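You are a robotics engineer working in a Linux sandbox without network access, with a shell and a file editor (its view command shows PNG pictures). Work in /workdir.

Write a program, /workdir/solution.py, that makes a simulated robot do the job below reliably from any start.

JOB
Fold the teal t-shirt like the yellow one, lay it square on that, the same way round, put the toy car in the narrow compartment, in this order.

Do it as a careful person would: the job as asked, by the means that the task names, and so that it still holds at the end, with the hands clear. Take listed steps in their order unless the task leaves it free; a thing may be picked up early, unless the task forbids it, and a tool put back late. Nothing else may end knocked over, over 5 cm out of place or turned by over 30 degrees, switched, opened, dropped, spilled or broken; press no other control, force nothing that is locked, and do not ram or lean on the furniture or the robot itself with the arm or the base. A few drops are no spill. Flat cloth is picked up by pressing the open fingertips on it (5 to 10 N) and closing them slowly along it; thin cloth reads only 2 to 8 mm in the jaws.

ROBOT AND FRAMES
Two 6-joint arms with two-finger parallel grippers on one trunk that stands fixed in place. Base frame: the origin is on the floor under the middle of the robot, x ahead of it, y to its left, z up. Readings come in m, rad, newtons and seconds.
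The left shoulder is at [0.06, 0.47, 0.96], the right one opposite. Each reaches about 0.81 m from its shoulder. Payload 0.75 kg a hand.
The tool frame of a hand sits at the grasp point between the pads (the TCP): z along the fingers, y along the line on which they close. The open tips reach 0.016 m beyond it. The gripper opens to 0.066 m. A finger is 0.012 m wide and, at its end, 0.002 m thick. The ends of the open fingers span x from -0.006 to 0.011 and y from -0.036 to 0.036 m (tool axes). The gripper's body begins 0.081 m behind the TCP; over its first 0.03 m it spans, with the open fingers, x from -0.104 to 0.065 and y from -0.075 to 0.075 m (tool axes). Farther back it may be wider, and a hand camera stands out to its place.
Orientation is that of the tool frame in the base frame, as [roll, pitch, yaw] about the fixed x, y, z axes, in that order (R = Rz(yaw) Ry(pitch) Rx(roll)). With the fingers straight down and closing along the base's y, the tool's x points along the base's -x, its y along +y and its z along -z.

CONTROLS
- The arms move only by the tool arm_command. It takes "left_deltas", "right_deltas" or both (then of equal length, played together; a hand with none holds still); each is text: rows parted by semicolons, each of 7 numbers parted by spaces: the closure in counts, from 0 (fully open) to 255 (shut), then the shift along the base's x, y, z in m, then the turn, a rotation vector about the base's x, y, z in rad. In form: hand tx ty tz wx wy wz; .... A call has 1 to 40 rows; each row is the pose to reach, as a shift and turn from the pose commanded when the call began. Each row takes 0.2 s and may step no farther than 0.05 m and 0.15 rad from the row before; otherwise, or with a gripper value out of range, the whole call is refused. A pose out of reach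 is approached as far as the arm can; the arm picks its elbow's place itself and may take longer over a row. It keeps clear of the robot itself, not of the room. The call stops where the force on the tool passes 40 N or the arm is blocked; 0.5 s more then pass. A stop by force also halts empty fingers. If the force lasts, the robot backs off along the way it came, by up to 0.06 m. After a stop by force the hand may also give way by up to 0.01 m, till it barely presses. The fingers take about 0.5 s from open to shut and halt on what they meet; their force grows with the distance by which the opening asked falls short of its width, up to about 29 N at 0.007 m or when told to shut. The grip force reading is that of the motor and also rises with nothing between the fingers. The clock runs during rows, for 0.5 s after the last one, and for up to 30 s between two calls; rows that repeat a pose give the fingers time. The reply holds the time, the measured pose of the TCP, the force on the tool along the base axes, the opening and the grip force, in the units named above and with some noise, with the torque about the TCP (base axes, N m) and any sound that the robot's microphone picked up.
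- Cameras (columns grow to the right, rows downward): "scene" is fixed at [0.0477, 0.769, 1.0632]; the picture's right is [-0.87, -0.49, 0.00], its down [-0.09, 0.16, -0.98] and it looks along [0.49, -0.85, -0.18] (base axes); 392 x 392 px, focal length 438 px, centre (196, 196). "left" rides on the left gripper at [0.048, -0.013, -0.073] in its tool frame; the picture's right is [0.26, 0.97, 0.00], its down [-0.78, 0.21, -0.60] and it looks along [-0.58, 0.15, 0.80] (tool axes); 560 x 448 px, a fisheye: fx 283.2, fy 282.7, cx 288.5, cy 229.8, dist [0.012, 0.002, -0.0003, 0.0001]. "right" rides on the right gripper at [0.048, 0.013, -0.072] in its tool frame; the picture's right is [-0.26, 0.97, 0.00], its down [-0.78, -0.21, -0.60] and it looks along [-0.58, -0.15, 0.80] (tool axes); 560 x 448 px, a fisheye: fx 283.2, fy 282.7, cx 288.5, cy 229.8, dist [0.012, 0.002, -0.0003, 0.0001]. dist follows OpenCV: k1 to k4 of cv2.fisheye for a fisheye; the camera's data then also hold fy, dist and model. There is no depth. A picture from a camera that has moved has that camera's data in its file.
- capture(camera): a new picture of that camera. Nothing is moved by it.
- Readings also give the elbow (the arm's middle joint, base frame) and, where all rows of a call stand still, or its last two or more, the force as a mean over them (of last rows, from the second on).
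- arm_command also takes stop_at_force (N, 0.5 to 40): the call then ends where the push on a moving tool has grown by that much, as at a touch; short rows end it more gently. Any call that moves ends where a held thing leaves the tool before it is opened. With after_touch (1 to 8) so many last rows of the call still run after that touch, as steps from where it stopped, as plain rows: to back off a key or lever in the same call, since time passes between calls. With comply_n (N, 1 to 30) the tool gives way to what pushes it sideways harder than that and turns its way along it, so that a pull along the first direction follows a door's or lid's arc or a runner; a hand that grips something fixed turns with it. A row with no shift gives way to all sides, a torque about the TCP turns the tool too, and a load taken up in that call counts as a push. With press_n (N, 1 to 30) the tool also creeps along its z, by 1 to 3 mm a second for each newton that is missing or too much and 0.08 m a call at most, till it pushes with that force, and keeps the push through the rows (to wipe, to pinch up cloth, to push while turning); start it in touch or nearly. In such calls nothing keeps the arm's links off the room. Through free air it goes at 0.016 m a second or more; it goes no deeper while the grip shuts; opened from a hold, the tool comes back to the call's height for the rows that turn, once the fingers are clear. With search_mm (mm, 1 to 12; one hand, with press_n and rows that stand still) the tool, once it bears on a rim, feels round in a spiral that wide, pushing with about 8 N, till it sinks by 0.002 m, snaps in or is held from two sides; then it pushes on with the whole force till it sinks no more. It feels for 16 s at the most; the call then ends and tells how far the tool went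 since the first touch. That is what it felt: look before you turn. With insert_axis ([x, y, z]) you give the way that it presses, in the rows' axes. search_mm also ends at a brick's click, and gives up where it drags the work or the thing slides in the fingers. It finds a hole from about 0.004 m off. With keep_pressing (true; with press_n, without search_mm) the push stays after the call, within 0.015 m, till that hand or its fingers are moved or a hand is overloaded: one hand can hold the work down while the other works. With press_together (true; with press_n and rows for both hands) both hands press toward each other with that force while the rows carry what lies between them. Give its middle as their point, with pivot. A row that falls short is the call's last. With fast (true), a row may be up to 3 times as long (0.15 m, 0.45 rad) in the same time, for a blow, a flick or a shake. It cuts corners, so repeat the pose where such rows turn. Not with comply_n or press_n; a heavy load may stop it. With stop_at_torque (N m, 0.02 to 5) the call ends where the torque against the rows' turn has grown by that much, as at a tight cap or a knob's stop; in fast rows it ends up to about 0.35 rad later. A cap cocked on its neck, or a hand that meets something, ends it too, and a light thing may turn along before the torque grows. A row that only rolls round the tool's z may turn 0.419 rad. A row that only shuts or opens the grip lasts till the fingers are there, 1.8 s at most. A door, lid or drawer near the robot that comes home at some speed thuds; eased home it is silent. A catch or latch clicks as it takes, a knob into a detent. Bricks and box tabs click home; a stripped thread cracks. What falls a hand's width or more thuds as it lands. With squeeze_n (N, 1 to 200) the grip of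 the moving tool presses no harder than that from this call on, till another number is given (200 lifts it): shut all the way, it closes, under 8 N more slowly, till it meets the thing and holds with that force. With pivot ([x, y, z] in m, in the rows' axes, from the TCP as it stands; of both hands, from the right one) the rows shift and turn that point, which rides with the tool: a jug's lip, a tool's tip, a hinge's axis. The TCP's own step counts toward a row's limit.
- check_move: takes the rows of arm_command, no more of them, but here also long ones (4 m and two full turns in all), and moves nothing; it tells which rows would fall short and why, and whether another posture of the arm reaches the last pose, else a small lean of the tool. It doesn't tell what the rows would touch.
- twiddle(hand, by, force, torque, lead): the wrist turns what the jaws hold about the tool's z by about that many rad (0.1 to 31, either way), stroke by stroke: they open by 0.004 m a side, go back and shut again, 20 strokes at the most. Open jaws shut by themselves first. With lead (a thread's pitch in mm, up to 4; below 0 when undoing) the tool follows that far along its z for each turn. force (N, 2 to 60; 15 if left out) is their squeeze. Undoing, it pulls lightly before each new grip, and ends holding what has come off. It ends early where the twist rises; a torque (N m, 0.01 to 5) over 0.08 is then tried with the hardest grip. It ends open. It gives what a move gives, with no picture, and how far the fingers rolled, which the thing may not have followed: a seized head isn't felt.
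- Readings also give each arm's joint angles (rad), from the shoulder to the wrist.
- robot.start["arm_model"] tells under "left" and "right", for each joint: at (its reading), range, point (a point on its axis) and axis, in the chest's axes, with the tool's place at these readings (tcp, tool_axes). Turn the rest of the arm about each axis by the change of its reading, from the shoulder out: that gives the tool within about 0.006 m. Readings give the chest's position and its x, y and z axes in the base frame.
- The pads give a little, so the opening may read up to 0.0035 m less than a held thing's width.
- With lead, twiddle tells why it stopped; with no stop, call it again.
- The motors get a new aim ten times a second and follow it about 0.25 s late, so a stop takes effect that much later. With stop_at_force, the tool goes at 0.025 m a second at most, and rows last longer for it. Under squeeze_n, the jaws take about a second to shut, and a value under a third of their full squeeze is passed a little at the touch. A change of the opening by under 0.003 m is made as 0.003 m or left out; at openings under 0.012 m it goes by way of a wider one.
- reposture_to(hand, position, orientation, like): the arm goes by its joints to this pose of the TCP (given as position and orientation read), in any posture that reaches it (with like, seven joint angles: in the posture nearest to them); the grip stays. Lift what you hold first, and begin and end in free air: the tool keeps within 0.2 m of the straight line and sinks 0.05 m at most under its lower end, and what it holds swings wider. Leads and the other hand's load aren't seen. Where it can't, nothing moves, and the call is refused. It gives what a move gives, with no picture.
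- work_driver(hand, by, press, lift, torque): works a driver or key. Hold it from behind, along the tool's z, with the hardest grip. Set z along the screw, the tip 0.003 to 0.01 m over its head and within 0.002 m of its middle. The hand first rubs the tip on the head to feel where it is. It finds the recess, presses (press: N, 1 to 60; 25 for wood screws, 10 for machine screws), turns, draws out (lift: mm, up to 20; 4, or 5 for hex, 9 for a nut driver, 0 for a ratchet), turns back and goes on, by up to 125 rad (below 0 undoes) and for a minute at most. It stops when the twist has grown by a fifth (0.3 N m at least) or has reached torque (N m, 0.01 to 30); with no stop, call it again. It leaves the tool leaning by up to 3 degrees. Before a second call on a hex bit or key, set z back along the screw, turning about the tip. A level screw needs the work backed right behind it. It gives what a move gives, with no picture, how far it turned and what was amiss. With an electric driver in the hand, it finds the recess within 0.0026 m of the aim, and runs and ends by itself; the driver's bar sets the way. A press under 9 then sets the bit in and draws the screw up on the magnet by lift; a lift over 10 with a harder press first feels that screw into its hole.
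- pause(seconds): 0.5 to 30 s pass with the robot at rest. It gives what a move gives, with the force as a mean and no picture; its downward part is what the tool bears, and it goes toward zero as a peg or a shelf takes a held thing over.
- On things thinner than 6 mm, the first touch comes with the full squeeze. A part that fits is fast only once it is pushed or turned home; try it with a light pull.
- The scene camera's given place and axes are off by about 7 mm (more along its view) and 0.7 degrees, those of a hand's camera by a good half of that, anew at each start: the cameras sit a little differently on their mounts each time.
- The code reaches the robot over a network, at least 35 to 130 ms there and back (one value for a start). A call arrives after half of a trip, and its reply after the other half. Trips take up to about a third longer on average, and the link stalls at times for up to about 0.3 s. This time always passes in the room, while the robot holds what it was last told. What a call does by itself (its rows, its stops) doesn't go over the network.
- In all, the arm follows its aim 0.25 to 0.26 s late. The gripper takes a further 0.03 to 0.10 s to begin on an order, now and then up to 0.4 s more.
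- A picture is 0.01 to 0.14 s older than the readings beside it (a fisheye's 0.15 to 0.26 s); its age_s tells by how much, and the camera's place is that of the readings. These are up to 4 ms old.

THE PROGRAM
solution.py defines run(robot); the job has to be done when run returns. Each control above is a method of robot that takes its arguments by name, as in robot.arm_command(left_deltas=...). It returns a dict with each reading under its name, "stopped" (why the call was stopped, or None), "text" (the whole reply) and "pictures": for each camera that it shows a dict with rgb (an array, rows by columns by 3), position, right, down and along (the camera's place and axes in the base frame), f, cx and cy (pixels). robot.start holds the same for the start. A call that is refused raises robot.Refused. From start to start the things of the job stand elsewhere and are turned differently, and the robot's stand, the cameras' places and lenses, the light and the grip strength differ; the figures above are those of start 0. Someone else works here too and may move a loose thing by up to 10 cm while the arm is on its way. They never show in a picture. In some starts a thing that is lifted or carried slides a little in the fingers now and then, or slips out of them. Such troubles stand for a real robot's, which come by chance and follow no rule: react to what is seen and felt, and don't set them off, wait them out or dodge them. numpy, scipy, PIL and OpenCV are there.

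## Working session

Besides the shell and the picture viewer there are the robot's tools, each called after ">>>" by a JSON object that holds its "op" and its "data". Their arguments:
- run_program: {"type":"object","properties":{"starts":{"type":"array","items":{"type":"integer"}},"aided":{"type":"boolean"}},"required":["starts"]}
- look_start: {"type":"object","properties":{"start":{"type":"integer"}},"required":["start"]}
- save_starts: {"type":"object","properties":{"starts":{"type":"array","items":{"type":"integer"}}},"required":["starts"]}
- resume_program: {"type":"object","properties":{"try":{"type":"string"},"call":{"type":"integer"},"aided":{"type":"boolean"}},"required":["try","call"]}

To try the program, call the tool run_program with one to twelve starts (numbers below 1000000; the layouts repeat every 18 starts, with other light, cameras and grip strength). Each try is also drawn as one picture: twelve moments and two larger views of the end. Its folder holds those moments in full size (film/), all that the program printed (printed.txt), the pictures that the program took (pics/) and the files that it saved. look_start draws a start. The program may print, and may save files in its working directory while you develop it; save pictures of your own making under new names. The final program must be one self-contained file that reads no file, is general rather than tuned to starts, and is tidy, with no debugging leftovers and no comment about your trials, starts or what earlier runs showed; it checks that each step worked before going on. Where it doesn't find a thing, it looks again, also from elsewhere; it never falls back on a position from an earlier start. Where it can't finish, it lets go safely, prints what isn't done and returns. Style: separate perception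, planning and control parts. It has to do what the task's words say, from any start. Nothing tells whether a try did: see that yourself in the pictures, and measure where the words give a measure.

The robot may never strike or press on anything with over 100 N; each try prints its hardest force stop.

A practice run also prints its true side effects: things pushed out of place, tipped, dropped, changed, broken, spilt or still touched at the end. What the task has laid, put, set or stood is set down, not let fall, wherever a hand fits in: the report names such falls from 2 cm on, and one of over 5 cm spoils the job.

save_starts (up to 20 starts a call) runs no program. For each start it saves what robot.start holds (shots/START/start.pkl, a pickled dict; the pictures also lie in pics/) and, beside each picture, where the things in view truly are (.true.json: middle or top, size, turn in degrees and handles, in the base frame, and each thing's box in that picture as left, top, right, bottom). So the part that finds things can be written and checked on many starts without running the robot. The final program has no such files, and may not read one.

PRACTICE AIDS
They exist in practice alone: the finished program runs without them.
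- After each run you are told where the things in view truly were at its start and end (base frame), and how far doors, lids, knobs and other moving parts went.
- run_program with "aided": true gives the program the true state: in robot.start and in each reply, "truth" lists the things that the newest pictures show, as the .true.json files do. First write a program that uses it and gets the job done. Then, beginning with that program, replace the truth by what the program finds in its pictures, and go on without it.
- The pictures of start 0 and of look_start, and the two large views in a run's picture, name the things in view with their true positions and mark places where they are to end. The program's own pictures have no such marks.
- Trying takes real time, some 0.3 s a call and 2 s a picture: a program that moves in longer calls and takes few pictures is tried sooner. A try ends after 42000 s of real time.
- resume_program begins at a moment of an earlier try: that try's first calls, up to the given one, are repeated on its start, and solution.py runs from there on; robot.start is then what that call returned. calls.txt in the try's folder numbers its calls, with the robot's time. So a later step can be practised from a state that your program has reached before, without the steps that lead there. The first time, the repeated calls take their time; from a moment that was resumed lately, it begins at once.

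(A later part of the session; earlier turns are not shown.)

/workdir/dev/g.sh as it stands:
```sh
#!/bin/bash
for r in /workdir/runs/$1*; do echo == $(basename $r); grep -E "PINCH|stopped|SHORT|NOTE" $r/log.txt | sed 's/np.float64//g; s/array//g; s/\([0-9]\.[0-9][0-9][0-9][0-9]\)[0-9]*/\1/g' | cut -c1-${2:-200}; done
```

```bash
cd /workdir; ls runs | tail -20; wc -l src/*.py; dev/g.sh 052 200
```

```text
047_start0
047_start3
048_start0
048_start3
049_start11
049_start16
050_start11
050_start16
051_start1
051_start10
051_start17
051_start5
052_start13
052_start18
052_start19
052_start2
052_start21
052_start23
052_start28
052_start6
  204 src/a_geometry.py
  195 src/b1_calibration.py
  231 src/b2_things.py
  148 src/b3_shirt.py
  404 src/c_planning.py
  249 src/d_control.py
  386 src/e_task.py
 1817 total
== 052_start13
NOTE CLOCK 14:00:48 2
NOTE STEP survey after call 2 t=2.5 real=3
NOTE calibrate [0.3322 1.0069 0.4716]
NOTE find_pile c=[ 0.732 -0.245] yaw=-27 size=[0.178 0.16 ]
NOTE find_car c=[ 0.446 -0.27 ] yaw=84 size=[0.074 0.041]
NOTE find_box c=[ 0.706 -0.233] yaw=-27 size=[0.306 0.209]
NOTE find_shirt n=16 shot=15 c=[0.522 0.36 ] yaw=13 size=[0.194 0.212] fill=0.73 star=None whole=True
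NOTE find_compartment c=[ 0.594 -0.176] yaw=-27 size=[0.048 0.203]
NOTE STEP spread after call 34 t=32.8 real=115
NOTE find_shirt n=1 shot=16 c=[0.521 0.36 ] yaw=15 size=[0.193 0.218] fill=0.72 star=None whole=True
NOTE find_shirt n=2 shot=17 c=[0.521 0.359] yaw=14 size=[0.194 0.218] fill=0.71 star=None whole=True
NOTE find_car c=[ 0.446 -0.268] yaw=84 size=[0.074 0.041]
NOTE parking_place c=[ 0.444 -0.268] yaw=90 size=[0.074 0.041]
NOTE find_box c=[ 0.708 -0.233] yaw=-27 size=[0.313 0.216]
NOTE SHUT {'right': (0.0026, [0.567, -0.163, 0.778])}
NOTE find_box c=[ 0.712 -0.231] yaw=2 size=[0.312 0.217]
NOTE find_shirt n=1 shot=23 c=[0.521 0.36 ] yaw=15 size=[0.193 0.218] fill=0.71 star=None whole=True
NOTE find_shirt n=2 shot=24 c=[0.521 0.36 ] yaw=14 size=[0.193 0.218] fill=0.72 star=None whole=True
NOTE fit_pattern [0.292 0.204] -34 fit=0.79
NOTE fit_pattern [0.656 0.604] 131 fit=0.84
NOTE corner_to_lift (([0.425, 0.446]), 81)
NOTE SHUT {'left': (0.0035, [0.435, 0.437, 0.74])}
NOTE hanging_ends ([[0.472, 0.046, 0.929], [0.48, 0.102, 0.937]], ([0.474, 0.119, 1.337]))
NOTE SHUT {'right': (0.0022, [0.48, 0.047, 0.919])}
NOTE find_shirt n=1 shot=27 c=[0.492 0.209] yaw=-0 size=[0.304 0.409] fill=0.61 star=[0.4694 0.2265] whole=False
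NOTE fit_pattern [0.29  0.065] -49 fit=1.00
NOTE SHUT {'left': (0.0029, [0.61, 0.193, 0.744])}
NOTE STEP fold_side after call 96 t=158.9 real=1250
NOTE find_shirt n=1 shot=28 c=[0.492 0.128] yaw=-7 size=[0.318 0.384] fill=0.75 star=None whole=True
NOTE find_shirt n=2 shot=29 c=[0.494 0.128] yaw=-7 size=[0.318 0.384] fill=0.75 star=None whole=True
NOTE fit_pattern [ 0.434 -0.052] -1 fit=0.95
NOTE folded_edge [88 90 92 93 93 93 94 94 94 94 95 93 93 91 89 88]
NOTE SHUT {'left': (0.0029, [0.643, 0.218, 0.742])}
NOTE SHUT {'right': (0.0029, [0.551, -0.048, 0.746])}
NOTE STEP fold_across after call 112 t=191.4 real=1687
NOTE find_shirt n=1 shot=30 c=[0.43  0.125] yaw=-1 size=[0.16  0.389] fill=0.90 star=None whole=True
NOTE find_shirt n=2 shot=31 c=[0.429 0.125] yaw=-2 size=[0.159 0.389] fill=0.90 star=None whole=True
NOTE STEP fold_across after call 123 t=215.6 real=1852
NOTE find_shirt n=1 shot=32 c=[0.547 0.137] yaw=-13 size=[0.381 0.161] fill=0.90 star=None whole=True
NOTE find_shirt n=2 shot=33 c=[0.546 0.137] yaw=-13 size=[0.381 0.161] fill=0.90 star=None whole=True
NOTE SCOOP {'left': (0.0051, [0.455, 0.212, 0.748]), 'right': (0.0042, [0.43, 0.106, 0.752])}
NOTE STEP lay_on_pile after call 136 t=244.8 real=2195
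NOTE find_box c=[ 0.713 -0.231] yaw=2 size=[0.313 0.217]
NOTE find_pile c=[ 0.738 -0.231] yaw=2 size=[0.181 0.164]
NOTE find_compartment c=[ 0.591 -0.236] yaw=2 size=[0.056 0.203]
NOTE find_shirt n=1 shot=36 c=[0.46  0.128] yaw=0 size=[0.192 0.171] fill=0.86 star=[0.4428 0.1403] whole=True
NOTE find_shirt n=2 shot=37 c=[0.46  0.127] yaw=0 size=[0.192 0.169] fill=0.87 star=[0.4422 0.14  ] whole=True
NOTE box_for_laying c=[ 0.405 -0.225] yaw=20 size=[0.306 0.209]
NOTE find_car c=[ 0.446 -0.268] yaw=86 size=[0.074 0.041]
NOTE parking_place c=[ 0.468 -0.416] yaw=0 size=[0.074 0.041]
NOTE find_car c=[ 0.443 -0.271] yaw=83 size=[0.074 0.041]
NOTE SHUT {'right': (0.0268, [0.442, -0.271, 0.753])}
NOTE find_car c=[ 0.472 -0.417] yaw=-180 size=[0.074 0.041]
NOTE parking_place c=[ 0.472 -0.416] yaw=0 size=[0.074 0.041]
NOTE SHUT {'right': (0.0026, [0.557, -0.236, 0.779])}
NOTE STEP lay_on_pile after call 173 t=306.6 real=2299
NOTE find_box c=[ 0.408 -0.233] yaw=18 size=[0.313 0.217]
NOTE find_pile c=[ 0.434 -0.224] yaw=18 size=[0.182 0.165]
NOTE find_compartment c=[ 0.292 -0.271] yaw=18 size=[0.056 0.203]
NOTE find_shirt n=1 shot=43 c=[0.46  0.128] yaw=1 size=[0.193 0.171] fill=0.86 star=[0.4437 0.1407] whole=True
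NOTE find_shirt n=2 shot=44 c=[0.46  0.128] yaw=1 size=[0.193 0.169] fill=0.87 star=[0.4436 0.1402] whole=True
NOTE box_for_laying c=[ 0.408 -0.233] yaw=18 size=[0.306 0.209]
NOTE SCOOP {'left': (0.0077, [0.481, 0.176, 0.751]), 'right': (0.0086, [0.484, 0.078, 0.754])}
NOTE STEP check_pile after call 194 t=347.0 real=2864
NOTE find_box c=[ 0.402 -0.219] yaw=19 size=[0.313 0.216]
NOTE find_shirt n=1 shot=47 c=[ 0.432 -0.217] yaw=14 size=[0.186 0.167] fill=0.88 star=[ 0.4121 -0.2102] whole=True
NOTE find_shirt n=2 shot=48 c=[ 0.433 -0.216] yaw=15 size=[0.186 0.167] fill=0.88 star=[ 0.4128 -0.2099] whole=True
NOTE STEP stow_car after call 207 t=365.0 real=2893
NOTE find_box c=[ 0.402 -0.219] yaw=19 size=[0.312 0.216]
NOTE SHUT {'right': (0.0026, [0.257, -0.268, 0.786])}
NOTE find_box c=[ 0.713 -0.236] yaw=-27 size=[0.312 0.216]
NOTE find_car c=[ 0.472 -0.417] yaw=-180 size=[0.074 0.041]
NOTE find_car c=[ 0.471 -0.416] yaw=-179 size=[0.074 0.041]
NOTE SHUT {'right': (0.0268, [0.47, -0.419, 0.753])}
NOTE STEP stow_car after call 238 t=412.0 real=3028
NOTE find_box c=[ 0.715 -0.236] yaw=-28 size=[0.313 0.216]
NOTE find_car c=[ 0.623 -0.184] yaw=60 size=[0.074 0.041]
NOTE find_car c=[ 0.61  -0.182] yaw=61 size=[0.074 0.041]
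NOTE STEP tidy_up after call 247 t=421.5 real=3045
NOTE PRINT undone []
== 052_start18
NOTE CLOCK 14:01:05 2
NOTE STEP survey after call 2 t=2.2 real=3
NOTE calibrate [0.3333 1.0031 0.4703]
NOTE find_pile c=[ 0.745 -0.297] yaw=8 size=[0.173 0.162]
NOTE find_car c=[ 0.475 -0.252] yaw=115 size=[0.074 0.041]
NOTE find_box c=[ 0.721 -0.302] yaw=8 size=[0.31  0.213]
NOTE find_shirt n=16 shot=15 c=[0.577 0.336] yaw=29 size=[0.2   0.207] fill=0.71 star=None whole=True
NOTE find_compartment c=[ 0.599 -0.319] yaw=8 size=[0.057 0.207]
NOTE STEP spread after call 34 t=31.4 real=102
NOTE find_shirt n=1 shot=16 c=[0.573 0.335] yaw=35 size=[0.192 0.22 ] fill=0.71 star=None whole=True
NOTE find_shirt n=2 shot=17 c=[0.573 0.335] yaw=35 size=[0.193 0.22 ] fill=0.71 star=None whole=True
NOTE fit_pattern [0.406 0.113] -15 fit=0.83
NOTE fit_pattern [0.618 0.61 ] 150 fit=0.83
NOTE corner_to_lift (([0.453, 0.384]), 79)
NOTE SHUT {'left': (0.0046, [0.469, 0.375, 0.742])}
NOTE hanging_ends ([[0.486, 0.054, 0.93], [0.491, 0.119, 0.938]], ([0.473, 0.119, 1.334]))
NOTE SHUT {'right': (0.0022, [0.493, 0.057, 0.92])}
NOTE find_shirt n=1 shot=20 c=[0.49  0.206] yaw=-0 size=[0.297 0.402] fill=0.63 star=[0.4669 0.2205] whole=False
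NOTE fit_pattern [0.283 0.061] -50 fit=1.00
NOTE SHUT {'left': (0.0029, [0.604, 0.184, 0.743])}
NOTE STEP fold_side after call 67 t=122.4 real=1335
NOTE find_shirt n=1 shot=21 c=[0.483 0.115] yaw=-5 size=[0.285 0.39 ] fill=0.77 star=None whole=False
NOTE find_shirt n=2 shot=22 c=[0.484 0.115] yaw=-5 size=[0.284 0.391] fill=0.78 star=None whole=False
NOTE find_shirt n=3 shot=23 c=[0.484 0.115] yaw=-4 size=[0.284 0.391] fill=0.78 star=None whole=False
NOTE find_shirt n=4 shot=24 c=[0.483 0.115] yaw=-5 size=[0.284 0.39 ] fill=0.78 star=None whole=False
NOTE find_shirt n=5 shot=25 c=[0.483 0.115] yaw=-5 size=[0.284 0.391] fill=0.77 star=None whole=True
NOTE fit_pattern [ 0.416 -0.06 ] -5 fit=0.87
NOTE folded_edge [72 76 77 79 82 84 84 85 86 86 87 87 87 86 86 87]
NOTE SHUT {'left': (0.0028, [0.614, 0.183, 0.742])}
NOTE SHUT {'right': (0.0023, [0.534, -0.061, 0.744])}
NOTE STEP fold_across after call 92 t=166.9 real=1739
NOTE find_shirt n=1 shot=26 c=[0.422 0.119] yaw=-6 size=[0.166 0.386] fill=0.88 star=None whole=True
NOTE find_shirt n=2 shot=27 c=[0.424 0.118] yaw=-5 size=[0.165 0.385] fill=0.88 star=None whole=True
NOTE STEP fold_across after call 103 t=190.5 real=1943
NOTE find_shirt n=1 shot=28 c=[0.544 0.133] yaw=-10 size=[0.383 0.164] fill=0.89 star=None whole=True
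NOTE find_shirt n=2 shot=29 c=[0.545 0.132] yaw=-10 size=[0.384 0.164] fill=0.88 star=None whole=True
NOTE SCOOP {'left': (0.0062, [0.447, 0.204, 0.747]), 'right': (0.0074, [0.427, 0.091, 0.748])}
NOTE STEP lay_on_pile after call 116 t=219.1 real=2288
NOTE find_box c=[ 0.721 -0.302] yaw=8 size=[0.304 0.214]
NOTE find_pile c=[ 0.746 -0.298] yaw=7 size=[0.177 0.163]
NOTE find_compartment c=[ 0.599 -0.319] yaw=8 size=[0.058 0.207]
NOTE find_shirt n=1 shot=32 c=[0.453 0.131] yaw=-4 size=[0.173 0.195] fill=0.89 star=[0.4411 0.1407] whole=True
NOTE find_shirt n=2 shot=33 c=[0.453 0.13 ] yaw=-4 size=[0.173 0.195] fill=0.89 star=[0.4411 0.14  ] whole=True
NOTE box_for_laying c=[ 0.405 -0.225] yaw=20 size=[0.31  0.213]
NOTE find_car c=[ 0.474 -0.251] yaw=117 size=[0.074 0.041]
NOTE parking_place c=[0.577 0.272] yaw=120 size=[0.074 0.041]
NOTE handover_place c=[ 0.393 -0.032] yaw=-56 size=[0.074 0.041]
NOTE find_car c=[ 0.475 -0.254] yaw=115 size=[0.074 0.041]
NOTE SHUT {'right': (0.0269, [0.475, -0.254, 0.754])}
NOTE find_car c=[ 0.394 -0.032] yaw=125 size=[0.074 0.041]
NOTE parking_place c=[0.545 0.284] yaw=90 size=[0.074 0.041]
NOTE find_car c=[ 0.393 -0.032] yaw=123 size=[0.074 0.041]
NOTE SHUT {'left': (0.0398, [0.391, -0.03, 0.754])}
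NOTE find_car c=[0.547 0.278] yaw=90 size=[0.074 0.041]
NOTE parking_place c=[0.545 0.284] yaw=90 size=[0.074 0.041]
NOTE SHUT {'right': (0.0026, [0.566, -0.325, 0.781])}
NOTE STEP lay_on_pile after call 168 t=307.6 real=2482
NOTE find_box c=[ 0.404 -0.231] yaw=18 size=[0.31  0.215]
NOTE find_pile c=[ 0.431 -0.221] yaw=18 size=[0.18  0.163]
NOTE find_compartment c=[ 0.288 -0.268] yaw=18 size=[0.06  0.207]
NOTE find_shirt n=1 shot=41 c=[0.457 0.132] yaw=2 size=[0.182 0.2  ] fill=0.86 star=[0.4417 0.1407] whole=True
NOTE find_shirt n=2 shot=42 c=[0.457 0.131] yaw=2 size=[0.182 0.198] fill=0.86 star=[0.4412 0.1403] whole=True
NOTE box_for_laying c=[ 0.404 -0.231] yaw=18 size=[0.31  0.213]
NOTE SCOOP {'left': (0.0082, [0.471, 0.177, 0.75]), 'right': (0.0077, [0.474, 0.078, 0.752])}
NOTE STEP check_pile after call 189 t=349.0 real=3072
NOTE find_box c=[ 0.401 -0.224] yaw=19 size=[0.31  0.214]
NOTE find_shirt n=1 shot=45 c=[ 0.436 -0.215] yaw=12 size=[0.188 0.182] fill=0.86 star=[ 0.4117 -0.2095] whole=False
NOTE find_shirt n=2 shot=46 c=[ 0.436 -0.215] yaw=12 size=[0.188 0.184] fill=0.85 star=[ 0.4117 -0.2092] whole=False
NOTE find_shirt n=3 shot=47 c=[ 0.436 -0.215] yaw=12 size=[0.189 0.184] fill=0.85 star=[ 0.4117 -0.2093] whole=False
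NOTE find_shirt n=4 shot=48 c=[ 0.435 -0.211] yaw=12 size=[0.189 0.193] fill=0.83 star=[ 0.4116 -0.2094] whole=False
NOTE find_shirt n=5 shot=49 c=[ 0.435 -0.211] yaw=12 size=[0.19  0.193] fill=0.83 star=[ 0.4116 -0.2092] whole=False
NOTE STEP stow_car after call 211 t=377.6 real=3116
NOTE find_box c=[ 0.4   -0.224] yaw=19 size=[0.31  0.214]
NOTE SHUT {'right': (0.0026, [0.252, -0.272, 0.787])}
NOTE find_box c=[ 0.721 -0.304] yaw=8 size=[0.303 0.214]
NOTE find_car c=[0.547 0.277] yaw=90 size=[0.074 0.041]
NOTE handover_place c=[ 0.393 -0.032] yaw=-56 size=[0.074 0.041]
NOTE find_car c=[0.546 0.281] yaw=90 size=[0.074 0.041]
NOTE SHUT {'left': (0.0268, [0.545, 0.279, 0.755])}
NOTE STEP stow_car after call 243 t=426.1 real=3218
NOTE find_box c=[ 0.721 -0.304] yaw=8 size=[0.303 0.214]
NOTE find_car c=[ 0.395 -0.033] yaw=126 size=[0.074 0.041]
NOTE find_car c=[ 0.395 -0.035] yaw=123 size=[0.074 0.041]
NOTE SHUT {'right': (0.0398, [0.396, -0.038, 0.754])}
NOTE STEP stow_car after call 265 t=465.6 real=3280
NOTE find_box c=[ 0.721 -0.303] yaw=8 size=[0.303 0.214]
NOTE find_car c=[ 0.608 -0.319] yaw=98 size=[0.074 0.041]
NOTE find_car c=[ 0.6   -0.316] yaw=98 size=[0.074 0.041]
NOTE STEP tidy_up after call 274 t=475.8 real=3296
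NOTE PRINT undone []
== 052_start19
NOTE CLOCK 14:00:48 2
NOTE STEP survey after call 2 t=2.2 real=3
NOTE calibrate [0.3325 0.9902 0.4666]
NOTE find_pile c=[ 0.743 -0.269] yaw=28 size=[0.171 0.159]
NOTE find_car c=[ 0.455 -0.417] yaw=60 size=[0.074 0.041]
NOTE find_box c=[ 0.725 -0.283] yaw=28 size=[0.31  0.215]
NOTE find_shirt n=16 shot=15 c=[0.517 0.265] yaw=22 size=[0.194 0.205] fill=0.72 star=None whole=True
NOTE find_compartment c=[ 0.617 -0.339] yaw=28 size=[0.059 0.209]
NOTE STEP spread after call 34 t=32.0 real=112
NOTE find_shirt n=1 shot=16 c=[0.517 0.268] yaw=29 size=[0.191 0.217] fill=0.71 star=None whole=True
NOTE find_shirt n=2 shot=17 c=[0.517 0.268] yaw=28 size=[0.191 0.217] fill=0.71 star=None whole=True
NOTE fit_pattern [0.324 0.066] -21 fit=0.81
NOTE fit_pattern [0.59  0.537] 144 fit=0.83
NOTE corner_to_lift (([0.404, 0.329]), 80)
NOTE SHUT {'left': (0.0029, [0.413, 0.321, 0.739])}
NOTE hanging_ends ([[0.484, 0.057, 0.924], [0.488, 0.106, 0.928]], ([0.474, 0.12 , 1.336]))
NOTE SHUT {'right': (0.002, [0.493, 0.06, 0.911])}
NOTE find_shirt n=1 shot=20 c=[0.481 0.213] yaw=-0 size=[0.287 0.408] fill=0.64 star=[0.4593 0.2295] whole=False
NOTE fit_pattern [0.268 0.078] -52 fit=1.00
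NOTE SHUT {'left': (0.0043, [0.591, 0.192, 0.738])}
NOTE STEP fold_side after call 67 t=118.0 real=1146
NOTE find_shirt n=1 shot=21 c=[0.484 0.125] yaw=-3 size=[0.275 0.364] fill=0.78 star=None whole=True
NOTE find_shirt n=2 shot=22 c=[0.483 0.126] yaw=-3 size=[0.275 0.363] fill=0.77 star=None whole=True
NOTE fit_pattern [ 0.43  -0.061] 3 fit=0.84
NOTE folded_edge [76 76 75 75 74 72 68 65 62 61 64 66 66 66 65 64]
NOTE PRINT The shirt is folded anew: it does not lie flat on its front with one side folded
NOTE STEP spread after call 74 t=126.9 real=1161
NOTE PRINT halted
== 052_start2
NOTE CLOCK 14:00:47 2
NOTE STEP survey after call 2 t=2.6 real=3
NOTE calibrate [0.2843 0.9509 0.5193]
NOTE find_pile c=[ 0.652 -0.292] yaw=-4 size=[0.178 0.161]
NOTE find_car c=[ 0.421 -0.146] yaw=89 size=[0.074 0.041]
NOTE find_box c=[ 0.626 -0.291] yaw=-2 size=[0.31  0.216]
NOTE find_shirt n=16 shot=15 c=[0.472 0.381] yaw=19 size=[0.193 0.212] fill=0.72 star=None whole=True
NOTE find_compartment c=[ 0.503 -0.287] yaw=-2 size=[0.058 0.21 ]
NOTE STEP spread after call 34 t=32.0 real=114
NOTE find_shirt n=1 shot=16 c=[0.472 0.379] yaw=20 size=[0.191 0.22 ] fill=0.71 star=None whole=True
NOTE find_shirt n=2 shot=17 c=[0.472 0.379] yaw=18 size=[0.193 0.216] fill=0.72 star=None whole=True
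NOTE fit_pattern [0.254 0.207] -30 fit=0.79
NOTE fit_pattern [0.588 0.633] 135 fit=0.84
NOTE corner_to_lift (([0.369, 0.458]), 82)
NOTE SHUT {'left': (0.0039, [0.38, 0.45, 0.741])}
NOTE hanging_ends ([[0.448, 0.05, 0.917], [0.453, 0.107, 0.921]], ([0.424, 0.119, 1.337]))
NOTE SHUT {'right': (0.0022, [0.456, 0.054, 0.906])}
NOTE find_shirt n=1 shot=20 c=[0.436 0.227] yaw=1 size=[0.292 0.402] fill=0.64 star=[0.4146 0.2329] whole=False
NOTE fit_pattern [0.228 0.079] -51 fit=1.00
< truncated lines 251-369 >
... 0.755])}
NOTE find_car c=[ 0.342 -0.074] yaw=180 size=[0.074 0.041]
NOTE parking_place c=[ 0.341 -0.072] yaw=0 size=[0.074 0.041]
NOTE SHUT {'right': (0.0027, [0.465, -0.319, 0.795])}
NOTE STEP lay_on_pile after call 175 t=318.7 real=2367
NOTE find_box c=[ 0.406 -0.23 ] yaw=19 size=[0.308 0.212]
NOTE find_pile c=[ 0.432 -0.219] yaw=19 size=[0.179 0.162]
NOTE find_compartment c=[ 0.291 -0.269] yaw=19 size=[0.06  0.208]
NOTE find_shirt n=1 shot=42 c=[0.453 0.125] yaw=4 size=[0.195 0.165] fill=0.84 star=[0.4453 0.1255] whole=True
NOTE find_shirt n=2 shot=43 c=[0.453 0.125] yaw=4 size=[0.195 0.163] fill=0.85 star=[0.4459 0.1249] whole=True
NOTE box_for_laying c=[ 0.406 -0.23 ] yaw=19 size=[0.308 0.214]
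NOTE SCOOP {'left': (0.0084, [0.474, 0.177, 0.751]), 'right': (0.0109, [0.481, 0.075, 0.754])}
NOTE STEP check_pile after call 197 t=361.2 real=3047
NOTE find_box c=[ 0.401 -0.22 ] yaw=19 size=[0.308 0.212]
NOTE find_shirt n=1 shot=46 c=[ 0.442 -0.213] yaw=9 size=[0.183 0.172] fill=0.86 star=[ 0.4291 -0.2101] whole=True
NOTE find_shirt n=2 shot=47 c=[ 0.442 -0.213] yaw=8 size=[0.183 0.172] fill=0.85 star=[ 0.4286 -0.2101] whole=True
NOTE STEP stow_car after call 210 t=379.9 real=3074
NOTE find_box c=[ 0.401 -0.22 ] yaw=19 size=[0.308 0.212]
NOTE SHUT {'right': (0.0027, [0.252, -0.269, 0.786])}
NOTE find_box c=[ 0.609 -0.279] yaw=15 size=[0.306 0.212]
NOTE find_car c=[ 0.342 -0.074] yaw=-180 size=[0.074 0.041]
NOTE find_car c=[ 0.341 -0.073] yaw=180 size=[0.074 0.041]
NOTE SHUT {'right': (0.0269, [0.342, -0.074, 0.753])}
NOTE STEP stow_car after call 241 t=429.7 real=3178
NOTE find_box c=[ 0.608 -0.28 ] yaw=16 size=[0.306 0.212]
NOTE find_car c=[ 0.499 -0.312] yaw=105 size=[0.074 0.041]
NOTE find_car c=[ 0.491 -0.308] yaw=104 size=[0.074 0.041]
NOTE STEP tidy_up after call 250 t=440.8 real=3192
NOTE PRINT undone []
== 052_start23
NOTE CLOCK 14:00:48 2
NOTE STEP survey after call 2 t=3.0 real=4
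NOTE calibrate [0.2363 0.8975 0.5694]
NOTE find_pile c=[ 0.556 -0.107] yaw=-18 size=[0.177 0.155]
NOTE find_car c=[ 0.296 -0.197] yaw=94 size=[0.074 0.041]
NOTE find_box c=[ 0.529 -0.094] yaw=-15 size=[0.31  0.213]
NOTE find_shirt n=16 shot=15 c=[0.475 0.404] yaw=39 size=[0.192 0.209] fill=0.73 star=None whole=True
NOTE find_compartment c=[ 0.411 -0.061] yaw=-15 size=[0.058 0.207]
NOTE STEP spread after call 34 t=32.0 real=111
NOTE find_shirt n=1 shot=16 c=[0.476 0.402] yaw=41 size=[0.192 0.217] fill=0.71 star=None whole=True
NOTE find_shirt n=2 shot=17 c=[0.476 0.402] yaw=41 size=[0.192 0.217] fill=0.71 star=None whole=True
NOTE find_car c=[ 0.296 -0.192] yaw=93 size=[0.074 0.041]
NOTE parking_place c=[ 0.296 -0.192] yaw=90 size=[0.074 0.041]
NOTE find_box c=[ 0.527 -0.096] yaw=-16 size=[0.304 0.211]
NOTE SHUT {'right': (0.0027, [0.375, -0.053, 0.784])}
NOTE find_box c=[ 0.534 -0.232] yaw=1 size=[0.304 0.211]
NOTE find_shirt n=1 shot=23 c=[0.476 0.402] yaw=41 size=[0.193 0.216] fill=0.71 star=None whole=True
NOTE find_shirt n=2 shot=24 c=[0.476 0.401] yaw=40 size=[0.194 0.215] fill=0.71 star=None whole=True
NOTE fit_pattern [0.338 0.16 ] -7 fit=0.81
NOTE fit_pattern [0.487 0.681] 157 fit=0.83
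NOTE corner_to_lift (([0.351, 0.436]), 80)
NOTE SHUT {'left': (0.0049, [0.365, 0.432, 0.743])}
NOTE hanging_ends ([[0.438, 0.056, 0.922], [0.441, 0.109, 0.926]], ([0.42 , 0.12 , 1.338]))
NOTE SHUT {'right': (0.0021, [0.446, 0.057, 0.913])}
NOTE find_shirt n=1 shot=27 c=[0.408 0.216] yaw=-0 size=[0.291 0.407] fill=0.62 star=[0.3851 0.2301] whole=False
NOTE fit_pattern [0.198 0.074] -51 fit=1.00
NOTE SHUT {'left': (0.0029, [0.521, 0.201, 0.743])}
NOTE STEP fold_side after call 96 t=153.1 real=1251
NOTE find_shirt n=1 shot=28 c=[0.407 0.125] yaw=-5 size=[0.305 0.37 ] fill=0.73 star=None whole=False
NOTE find_shirt n=2 shot=29 c=[0.405 0.124] yaw=-6 size=[0.306 0.369] fill=0.74 star=None whole=True
NOTE fit_pattern [ 0.337 -0.055] -0 fit=0.97
NOTE folded_edge [75 77 78 77 77 77 79 79 79 79 78 77 75 73 74 72]
NOTE SHUT {'left': (0.0027, [0.54, 0.226, 0.743])}
NOTE SHUT {'right': (0.0042, [0.458, -0.051, 0.741])}
NOTE STEP fold_across after call 112 t=183.4 real=1642
NOTE find_shirt n=1 shot=30 c=[0.344 0.123] yaw=-2 size=[0.147 0.374] fill=0.90 star=None whole=True
NOTE find_shirt n=2 shot=31 c=[0.344 0.122] yaw=-1 size=[0.147 0.373] fill=0.91 star=None whole=True
NOTE STEP fold_across after call 123 t=206.2 real=1791
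NOTE find_shirt n=1 shot=32 c=[0.454 0.134] yaw=-9 size=[0.364 0.148] fill=0.90 star=None whole=True
NOTE find_shirt n=2 shot=33 c=[0.454 0.134] yaw=-9 size=[0.364 0.148] fill=0.90 star=None whole=True
NOTE STOP 219.4 stopped in row 3 (left hand): the force on the tool passed its limit at 40 N (the readings are from after the stop); the commanded pose is now the measured one
NOTE SCOOP {'left': (0.0051, [0.367, 0.197, 0.755]), 'right': (0.0038, [0.352, 0.108, 0.759])}
NOTE STOP 230.1 right hand out of reach, approached as far as the arm can: row 32 (row 32: joint 6 at its end (1 is at the shoulder); short by 0.008 m and 0.052 rad)
NOTE STEP lay_on_pile after call 139 t=240.1 real=2184
NOTE find_box c=[ 0.534 -0.232] yaw=1 size=[0.305 0.211]
NOTE find_pile c=[ 0.558 -0.231] yaw=0 size=[0.172 0.161]
NOTE find_compartment c=[ 0.412 -0.234] yaw=1 size=[0.059 0.207]
NOTE find_shirt n=1 shot=36 c=[0.468 0.128] yaw=-7 size=[0.178 0.162] fill=0.81 star=[0.4493 0.138 ] whole=True
NOTE find_shirt n=2 shot=37 c=[0.467 0.128] yaw=-7 size=[0.178 0.162] fill=0.81 star=[0.4486 0.1369] whole=True
NOTE box_for_laying c=[ 0.415 -0.205] yaw=15 size=[0.31  0.213]
NOTE find_car c=[ 0.296 -0.191] yaw=94 size=[0.074 0.041]
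NOTE parking_place c=[0.296 0.024] yaw=60 size=[0.074 0.041]
NOTE find_car c=[ 0.295 -0.196] yaw=94 size=[0.074 0.041]
NOTE SHUT {'right': (0.0268, [0.294, -0.196, 0.754])}
NOTE find_car c=[0.301 0.027] yaw=59 size=[0.074 0.041]
NOTE parking_place c=[0.3   0.028] yaw=60 size=[0.074 0.041]
NOTE SHUT {'right': (0.0027, [0.379, -0.235, 0.785])}
NOTE STEP lay_on_pile after call 178 t=296.3 real=2275
NOTE find_box c=[ 0.416 -0.206] yaw=15 size=[0.307 0.211]
NOTE find_pile c=[ 0.444 -0.197] yaw=15 size=[0.178 0.162]
NOTE find_compartment c=[ 0.298 -0.237] yaw=15 size=[0.06  0.207]
NOTE find_shirt n=1 shot=43 c=[0.467 0.128] yaw=-7 size=[0.175 0.163] fill=0.81 star=[0.4457 0.1374] whole=True
NOTE find_shirt n=2 shot=44 c=[0.466 0.127] yaw=-8 size=[0.175 0.163] fill=0.81 star=[0.4451 0.137 ] whole=True
NOTE box_for_laying c=[ 0.416 -0.206] yaw=15 size=[0.31  0.213]
NOTE SCOOP {'left': (0.0087, [0.488, 0.173, 0.752]), 'right': (0.0086, [0.472, 0.075, 0.75])}
NOTE STEP check_pile after call 199 t=336.1 real=2886
NOTE find_box c=[ 0.417 -0.2  ] yaw=17 size=[0.306 0.211]
NOTE find_shirt n=1 shot=47 c=[ 0.446 -0.189] yaw=15 size=[0.169 0.165] fill=0.77 star=[ 0.4216 -0.1903] whole=True
NOTE find_shirt n=2 shot=48 c=[ 0.446 -0.189] yaw=15 size=[0.169 0.165] fill=0.77 star=[ 0.4214 -0.1886] whole=True
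NOTE STEP stow_car after call 212 t=353.0 real=2913
NOTE find_box c=[ 0.417 -0.2  ] yaw=17 size=[0.307 0.211]
NOTE SHUT {'right': (0.0027, [0.268, -0.242, 0.787])}
NOTE find_box c=[ 0.525 -0.097] yaw=-16 size=[0.305 0.211]
NOTE find_car c=[0.301 0.027] yaw=58 size=[0.074 0.041]
NOTE find_car c=[0.302 0.031] yaw=60 size=[0.074 0.041]
NOTE SHUT {'left': (0.0397, [0.302, 0.032, 0.754])}
NOTE STEP stow_car after call 244 t=402.2 real=3081
NOTE find_box c=[ 0.521 -0.095] yaw=-16 size=[0.304 0.211]
NOTE find_car c=[ 0.419 -0.071] yaw=73 size=[0.074 0.041]
NOTE find_car c=[ 0.411 -0.068] yaw=73 size=[0.074 0.041]
NOTE STEP tidy_up after call 254 t=415.5 real=3102
NOTE PRINT undone []
== 052_start28
NOTE CLOCK 14:00:46 2
NOTE STEP survey after call 2 t=2.2 real=3
NOTE calibrate [0.3344 1.0061 0.5694]
NOTE find_pile c=[ 0.663 -0.203] yaw=7 size=[0.178 0.162]
NOTE find_car c=[ 0.399 -0.312] yaw=83 size=[0.074 0.041]
NOTE find_box c=[ 0.636 -0.206] yaw=8 size=[0.306 0.212]
NOTE find_shirt n=16 shot=15 c=[0.593 0.444] yaw=10 size=[0.195 0.213] fill=0.75 star=None whole=True
NOTE find_compartment c=[ 0.515 -0.223] yaw=8 size=[0.056 0.206]
NOTE STEP spread after call 34 t=32.1 real=100
NOTE find_shirt n=1 shot=16 c=[0.59 0.44] yaw=8 size=[0.192 0.218] fill=0.72 star=None whole=True
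NOTE find_shirt n=2 shot=17 c=[0.59  0.439] yaw=8 size=[0.193 0.218] fill=0.71 star=None whole=True
NOTE find_car c=[ 0.401 -0.312] yaw=84 size=[0.074 0.041]
NOTE parking_place c=[ 0.402 -0.304] yaw=0 size=[0.074 0.041]
NOTE find_box c=[ 0.636 -0.206] yaw=8 size=[0.304 0.211]
NOTE SHUT {'right': (0.0025, [0.484, -0.225, 0.785])}
NOTE find_box c=[ 0.638 -0.243] yaw=-3 size=[0.305 0.211]
NOTE find_shirt n=1 shot=23 c=[0.59 0.44] yaw=8 size=[0.19  0.216] fill=0.72 star=None whole=True
NOTE find_shirt n=2 shot=24 c=[0.59 0.44] yaw=9 size=[0.191 0.217] fill=0.72 star=None whole=True
NOTE fit_pattern [0.343 0.314] -41 fit=0.79
NOTE fit_pattern [0.756 0.665] 123 fit=0.83
NOTE corner_to_lift (([0.505, 0.536]), 82)
NOTE SHUT {'left': (0.003, [0.514, 0.525, 0.741])}
NOTE hanging_ends ([[0.5, 0.111, 0.929], [0.5, 0.047, 0.933]], ([0.474, 0.119, 1.337]))
NOTE SHUT {'right': (0.0021, [0.507, 0.049, 0.924])}
NOTE find_shirt n=1 shot=27 c=[0.485 0.207] yaw=-2 size=[0.298 0.398] fill=0.62 star=[0.4635 0.2211] whole=False
NOTE fit_pattern [0.274 0.067] -51 fit=1.00
NOTE SHUT {'left': (0.0025, [0.599, 0.182, 0.744])}
NOTE STEP fold_side after call 96 t=159.2 real=1279
NOTE find_shirt n=1 shot=28 c=[0.485 0.117] yaw=-10 size=[0.312 0.372] fill=0.71 star=None whole=False
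NOTE find_shirt n=2 shot=29 c=[0.485 0.117] yaw=-9 size=[0.311 0.371] fill=0.72 star=None whole=True
NOTE fit_pattern [ 0.415 -0.064] -2 fit=0.98
NOTE folded_edge [75 76 78 78 78 77 74 72 71 74 76 78 78 79 77 76]
NOTE SHUT {'left': (0.0021, [0.631, 0.204, 0.743])}
NOTE SHUT {'right': (0.0032, [0.536, -0.056, 0.744])}
NOTE STOP 190.5 stopped in row 4 (left hand): the held thing left the tool; the commanded pose is now the measured one
NOTE STEP fold_across after call 115 t=201.2 real=1741
NOTE find_shirt n=1 shot=30 c=[0.492 0.11 ] yaw=-6 size=[0.293 0.366] fill=0.67 star=None whole=True
NOTE find_shirt n=2 shot=31 c=[0.492 0.11 ] yaw=-6 size=[0.294 0.367] fill=0.67 star=None whole=True
NOTE PRINT The shirt is folded anew: its sides are not folded in
NOTE STEP spread after call 122 t=209.1 real=1753
NOTE PRINT halted
== 052_start6
NOTE CLOCK 14:01:03 2
NOTE STEP survey after call 2 t=2.3 real=3
NOTE calibrate [0.233  0.9057 0.3701]
NOTE find_pile c=[ 0.584 -0.361] yaw=-17 size=[0.178 0.162]
NOTE find_car c=[ 0.305 -0.356] yaw=84 size=[0.074 0.041]
NOTE find_box c=[ 0.558 -0.354] yaw=-17 size=[0.312 0.215]
NOTE find_shirt n=16 shot=15 c=[0.418 0.161] yaw=14 size=[0.194 0.19 ] fill=0.74 star=None whole=True
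NOTE find_compartment c=[ 0.439 -0.318] yaw=-17 size=[0.059 0.209]
NOTE STEP spread after call 34 t=31.4 real=103
NOTE find_shirt n=1 shot=16 c=[0.42 0.16] yaw=27 size=[0.193 0.219] fill=0.71 star=None whole=True
NOTE find_shirt n=2 shot=17 c=[0.419 0.157] yaw=26 size=[0.192 0.213] fill=0.71 star=None whole=True
NOTE fit_pattern [ 0.221 -0.04 ] -24 fit=0.79
NOTE fit_pattern [0.508 0.423] 141 fit=0.83
NOTE corner_to_lift (([0.308, 0.221]), 79)
NOTE SHUT {'left': (0.0034, [0.321, 0.215, 0.741])}
NOTE hanging_ends ([[0.421, 0.124, 0.918], [0.424, 0.067, 0.918]], ([0.42 , 0.12 , 1.338]))
NOTE SHUT {'right': (0.0022, [0.431, 0.07, 0.907])}
NOTE find_shirt n=1 shot=20 c=[0.4   0.174] yaw=1 size=[0.295 0.421] fill=0.63 star=[0.3813 0.1849] whole=False
NOTE fit_pattern [0.194 0.032] -51 fit=0.99
NOTE SHUT {'left': (0.0039, [0.516, 0.151, 0.742])}
NOTE STEP fold_side after call 67 t=118.5 real=1199
NOTE find_shirt n=1 shot=21 c=[0.41  0.121] yaw=-7 size=[0.315 0.387] fill=0.73 star=None whole=False
NOTE find_shirt n=2 shot=22 c=[0.41  0.117] yaw=-8 size=[0.321 0.382] fill=0.72 star=None whole=True
NOTE fit_pattern [ 0.337 -0.06 ] -3 fit=0.95
NOTE folded_edge [79 84 86 86 87 88 89 88 88 88 86 84 83 83 84 85]
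NOTE SHUT {'left': (0.0028, [0.553, 0.206, 0.742])}
NOTE SHUT {'right': (0.0031, [0.452, -0.067, 0.74])}
NOTE STEP fold_across after call 83 t=151.2 real=1661
NOTE find_shirt n=1 shot=23 c=[0.332 0.122] yaw=-4 size=[0.156 0.39 ] fill=0.84 star=None whole=True
NOTE find_shirt n=2 shot=24 c=[0.332 0.12 ] yaw=-3 size=[0.155 0.387] fill=0.84 star=None whole=True
NOTE STEP fold_across after call 94 t=173.7 real=1814
NOTE find_shirt n=1 shot=25 c=[0.44  0.143] yaw=-9 size=[0.39  0.157] fill=0.83 star=None whole=False
NOTE find_shirt n=2 shot=26 c=[0.44 0.14] yaw=-9 size=[0.386 0.154] fill=0.83 star=None whole=True
NOTE STOP 186.7 stopped in row 3 (left hand): the force on the tool passed its limit at 40 N (the readings are from after the stop); the commanded pose is now the measured one
NOTE SCOOP {'left': (0.0039, [0.345, 0.208, 0.752]), 'right': (0.0028, [0.329, 0.118, 0.752])}
NOTE STOP 201.4 right hand out of reach, approached as far as the arm can: row 7 (row 7: joint 6 at its end (1 is at the shoulder); short by 0.01 m and 0.017 rad)
NOTE STEP lay_on_pile after call 110 t=207.3 real=2148
NOTE find_box c=[ 0.556 -0.354] yaw=-17 size=[0.311 0.214]
NOTE find_pile c=[ 0.583 -0.363] yaw=-17 size=[0.182 0.163]
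NOTE find_compartment c=[ 0.438 -0.319] yaw=-17 size=[0.059 0.209]
NOTE find_shirt n=1 shot=29 c=[0.449 0.138] yaw=1 size=[0.168 0.178] fill=0.88 star=[0.4285 0.1568] whole=False
NOTE find_shirt n=2 shot=30 c=[0.45  0.135] yaw=0 size=[0.168 0.174] fill=0.89 star=[0.4284 0.1516] whole=True
NOTE box_for_laying c=[ 0.41  -0.215] yaw=20 size=[0.312 0.215]
NOTE find_car c=[ 0.307 -0.355] yaw=84 size=[0.074 0.041]
NOTE parking_place c=[ 0.297 -0.448] yaw=120 size=[0.074 0.041]
NOTE find_car c=[ 0.306 -0.358] yaw=84 size=[0.074 0.041]
NOTE SHUT {'right': (0.0269, [0.305, -0.356, 0.754])}
NOTE find_car c=[ 0.294 -0.446] yaw=120 size=[0.074 0.041]
NOTE parking_place c=[ 0.293 -0.448] yaw=120 size=[0.074 0.041]
NOTE SHUT {'right': (0.0025, [0.406, -0.307, 0.786])}
NOTE STEP lay_on_pile after call 147 t=260.4 real=2241
NOTE find_box c=[ 0.411 -0.22 ] yaw=19 size=[0.31  0.213]
NOTE find_pile c=[ 0.438 -0.21 ] yaw=19 size=[0.181 0.163]
NOTE find_compartment c=[ 0.294 -0.26 ] yaw=19 size=[0.061 0.209]
NOTE find_shirt n=1 shot=36 c=[0.446 0.138] yaw=-3 size=[0.168 0.176] fill=0.90 star=[0.4251 0.157 ] whole=True
NOTE find_shirt n=2 shot=37 c=[0.446 0.135] yaw=-3 size=[0.168 0.169] fill=0.90 star=[0.4264 0.151 ] whole=True
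NOTE box_for_laying c=[ 0.411 -0.22 ] yaw=19 size=[0.312 0.215]
NOTE SCOOP {'left': (0.009, [0.462, 0.184, 0.751]), 'right': (0.0076, [0.456, 0.082, 0.751])}
NOTE STEP check_pile after call 168 t=300.5 real=2909
NOTE find_box c=[ 0.411 -0.216] yaw=20 size=[0.31  0.213]
NOTE find_shirt n=1 shot=40 c=[ 0.444 -0.186] yaw=14 size=[0.153 0.166] fill=0.88 star=[ 0.4201 -0.1714] whole=True
NOTE find_shirt n=2 shot=41 c=[ 0.444 -0.186] yaw=14 size=[0.153 0.166] fill=0.88 star=[ 0.4204 -0.1712] whole=True
NOTE PRINT The shirt is folded anew: it does not lie square on the yellow one
NOTE STEP spread after call 181 t=317.7 real=2939
NOTE PRINT halted
```

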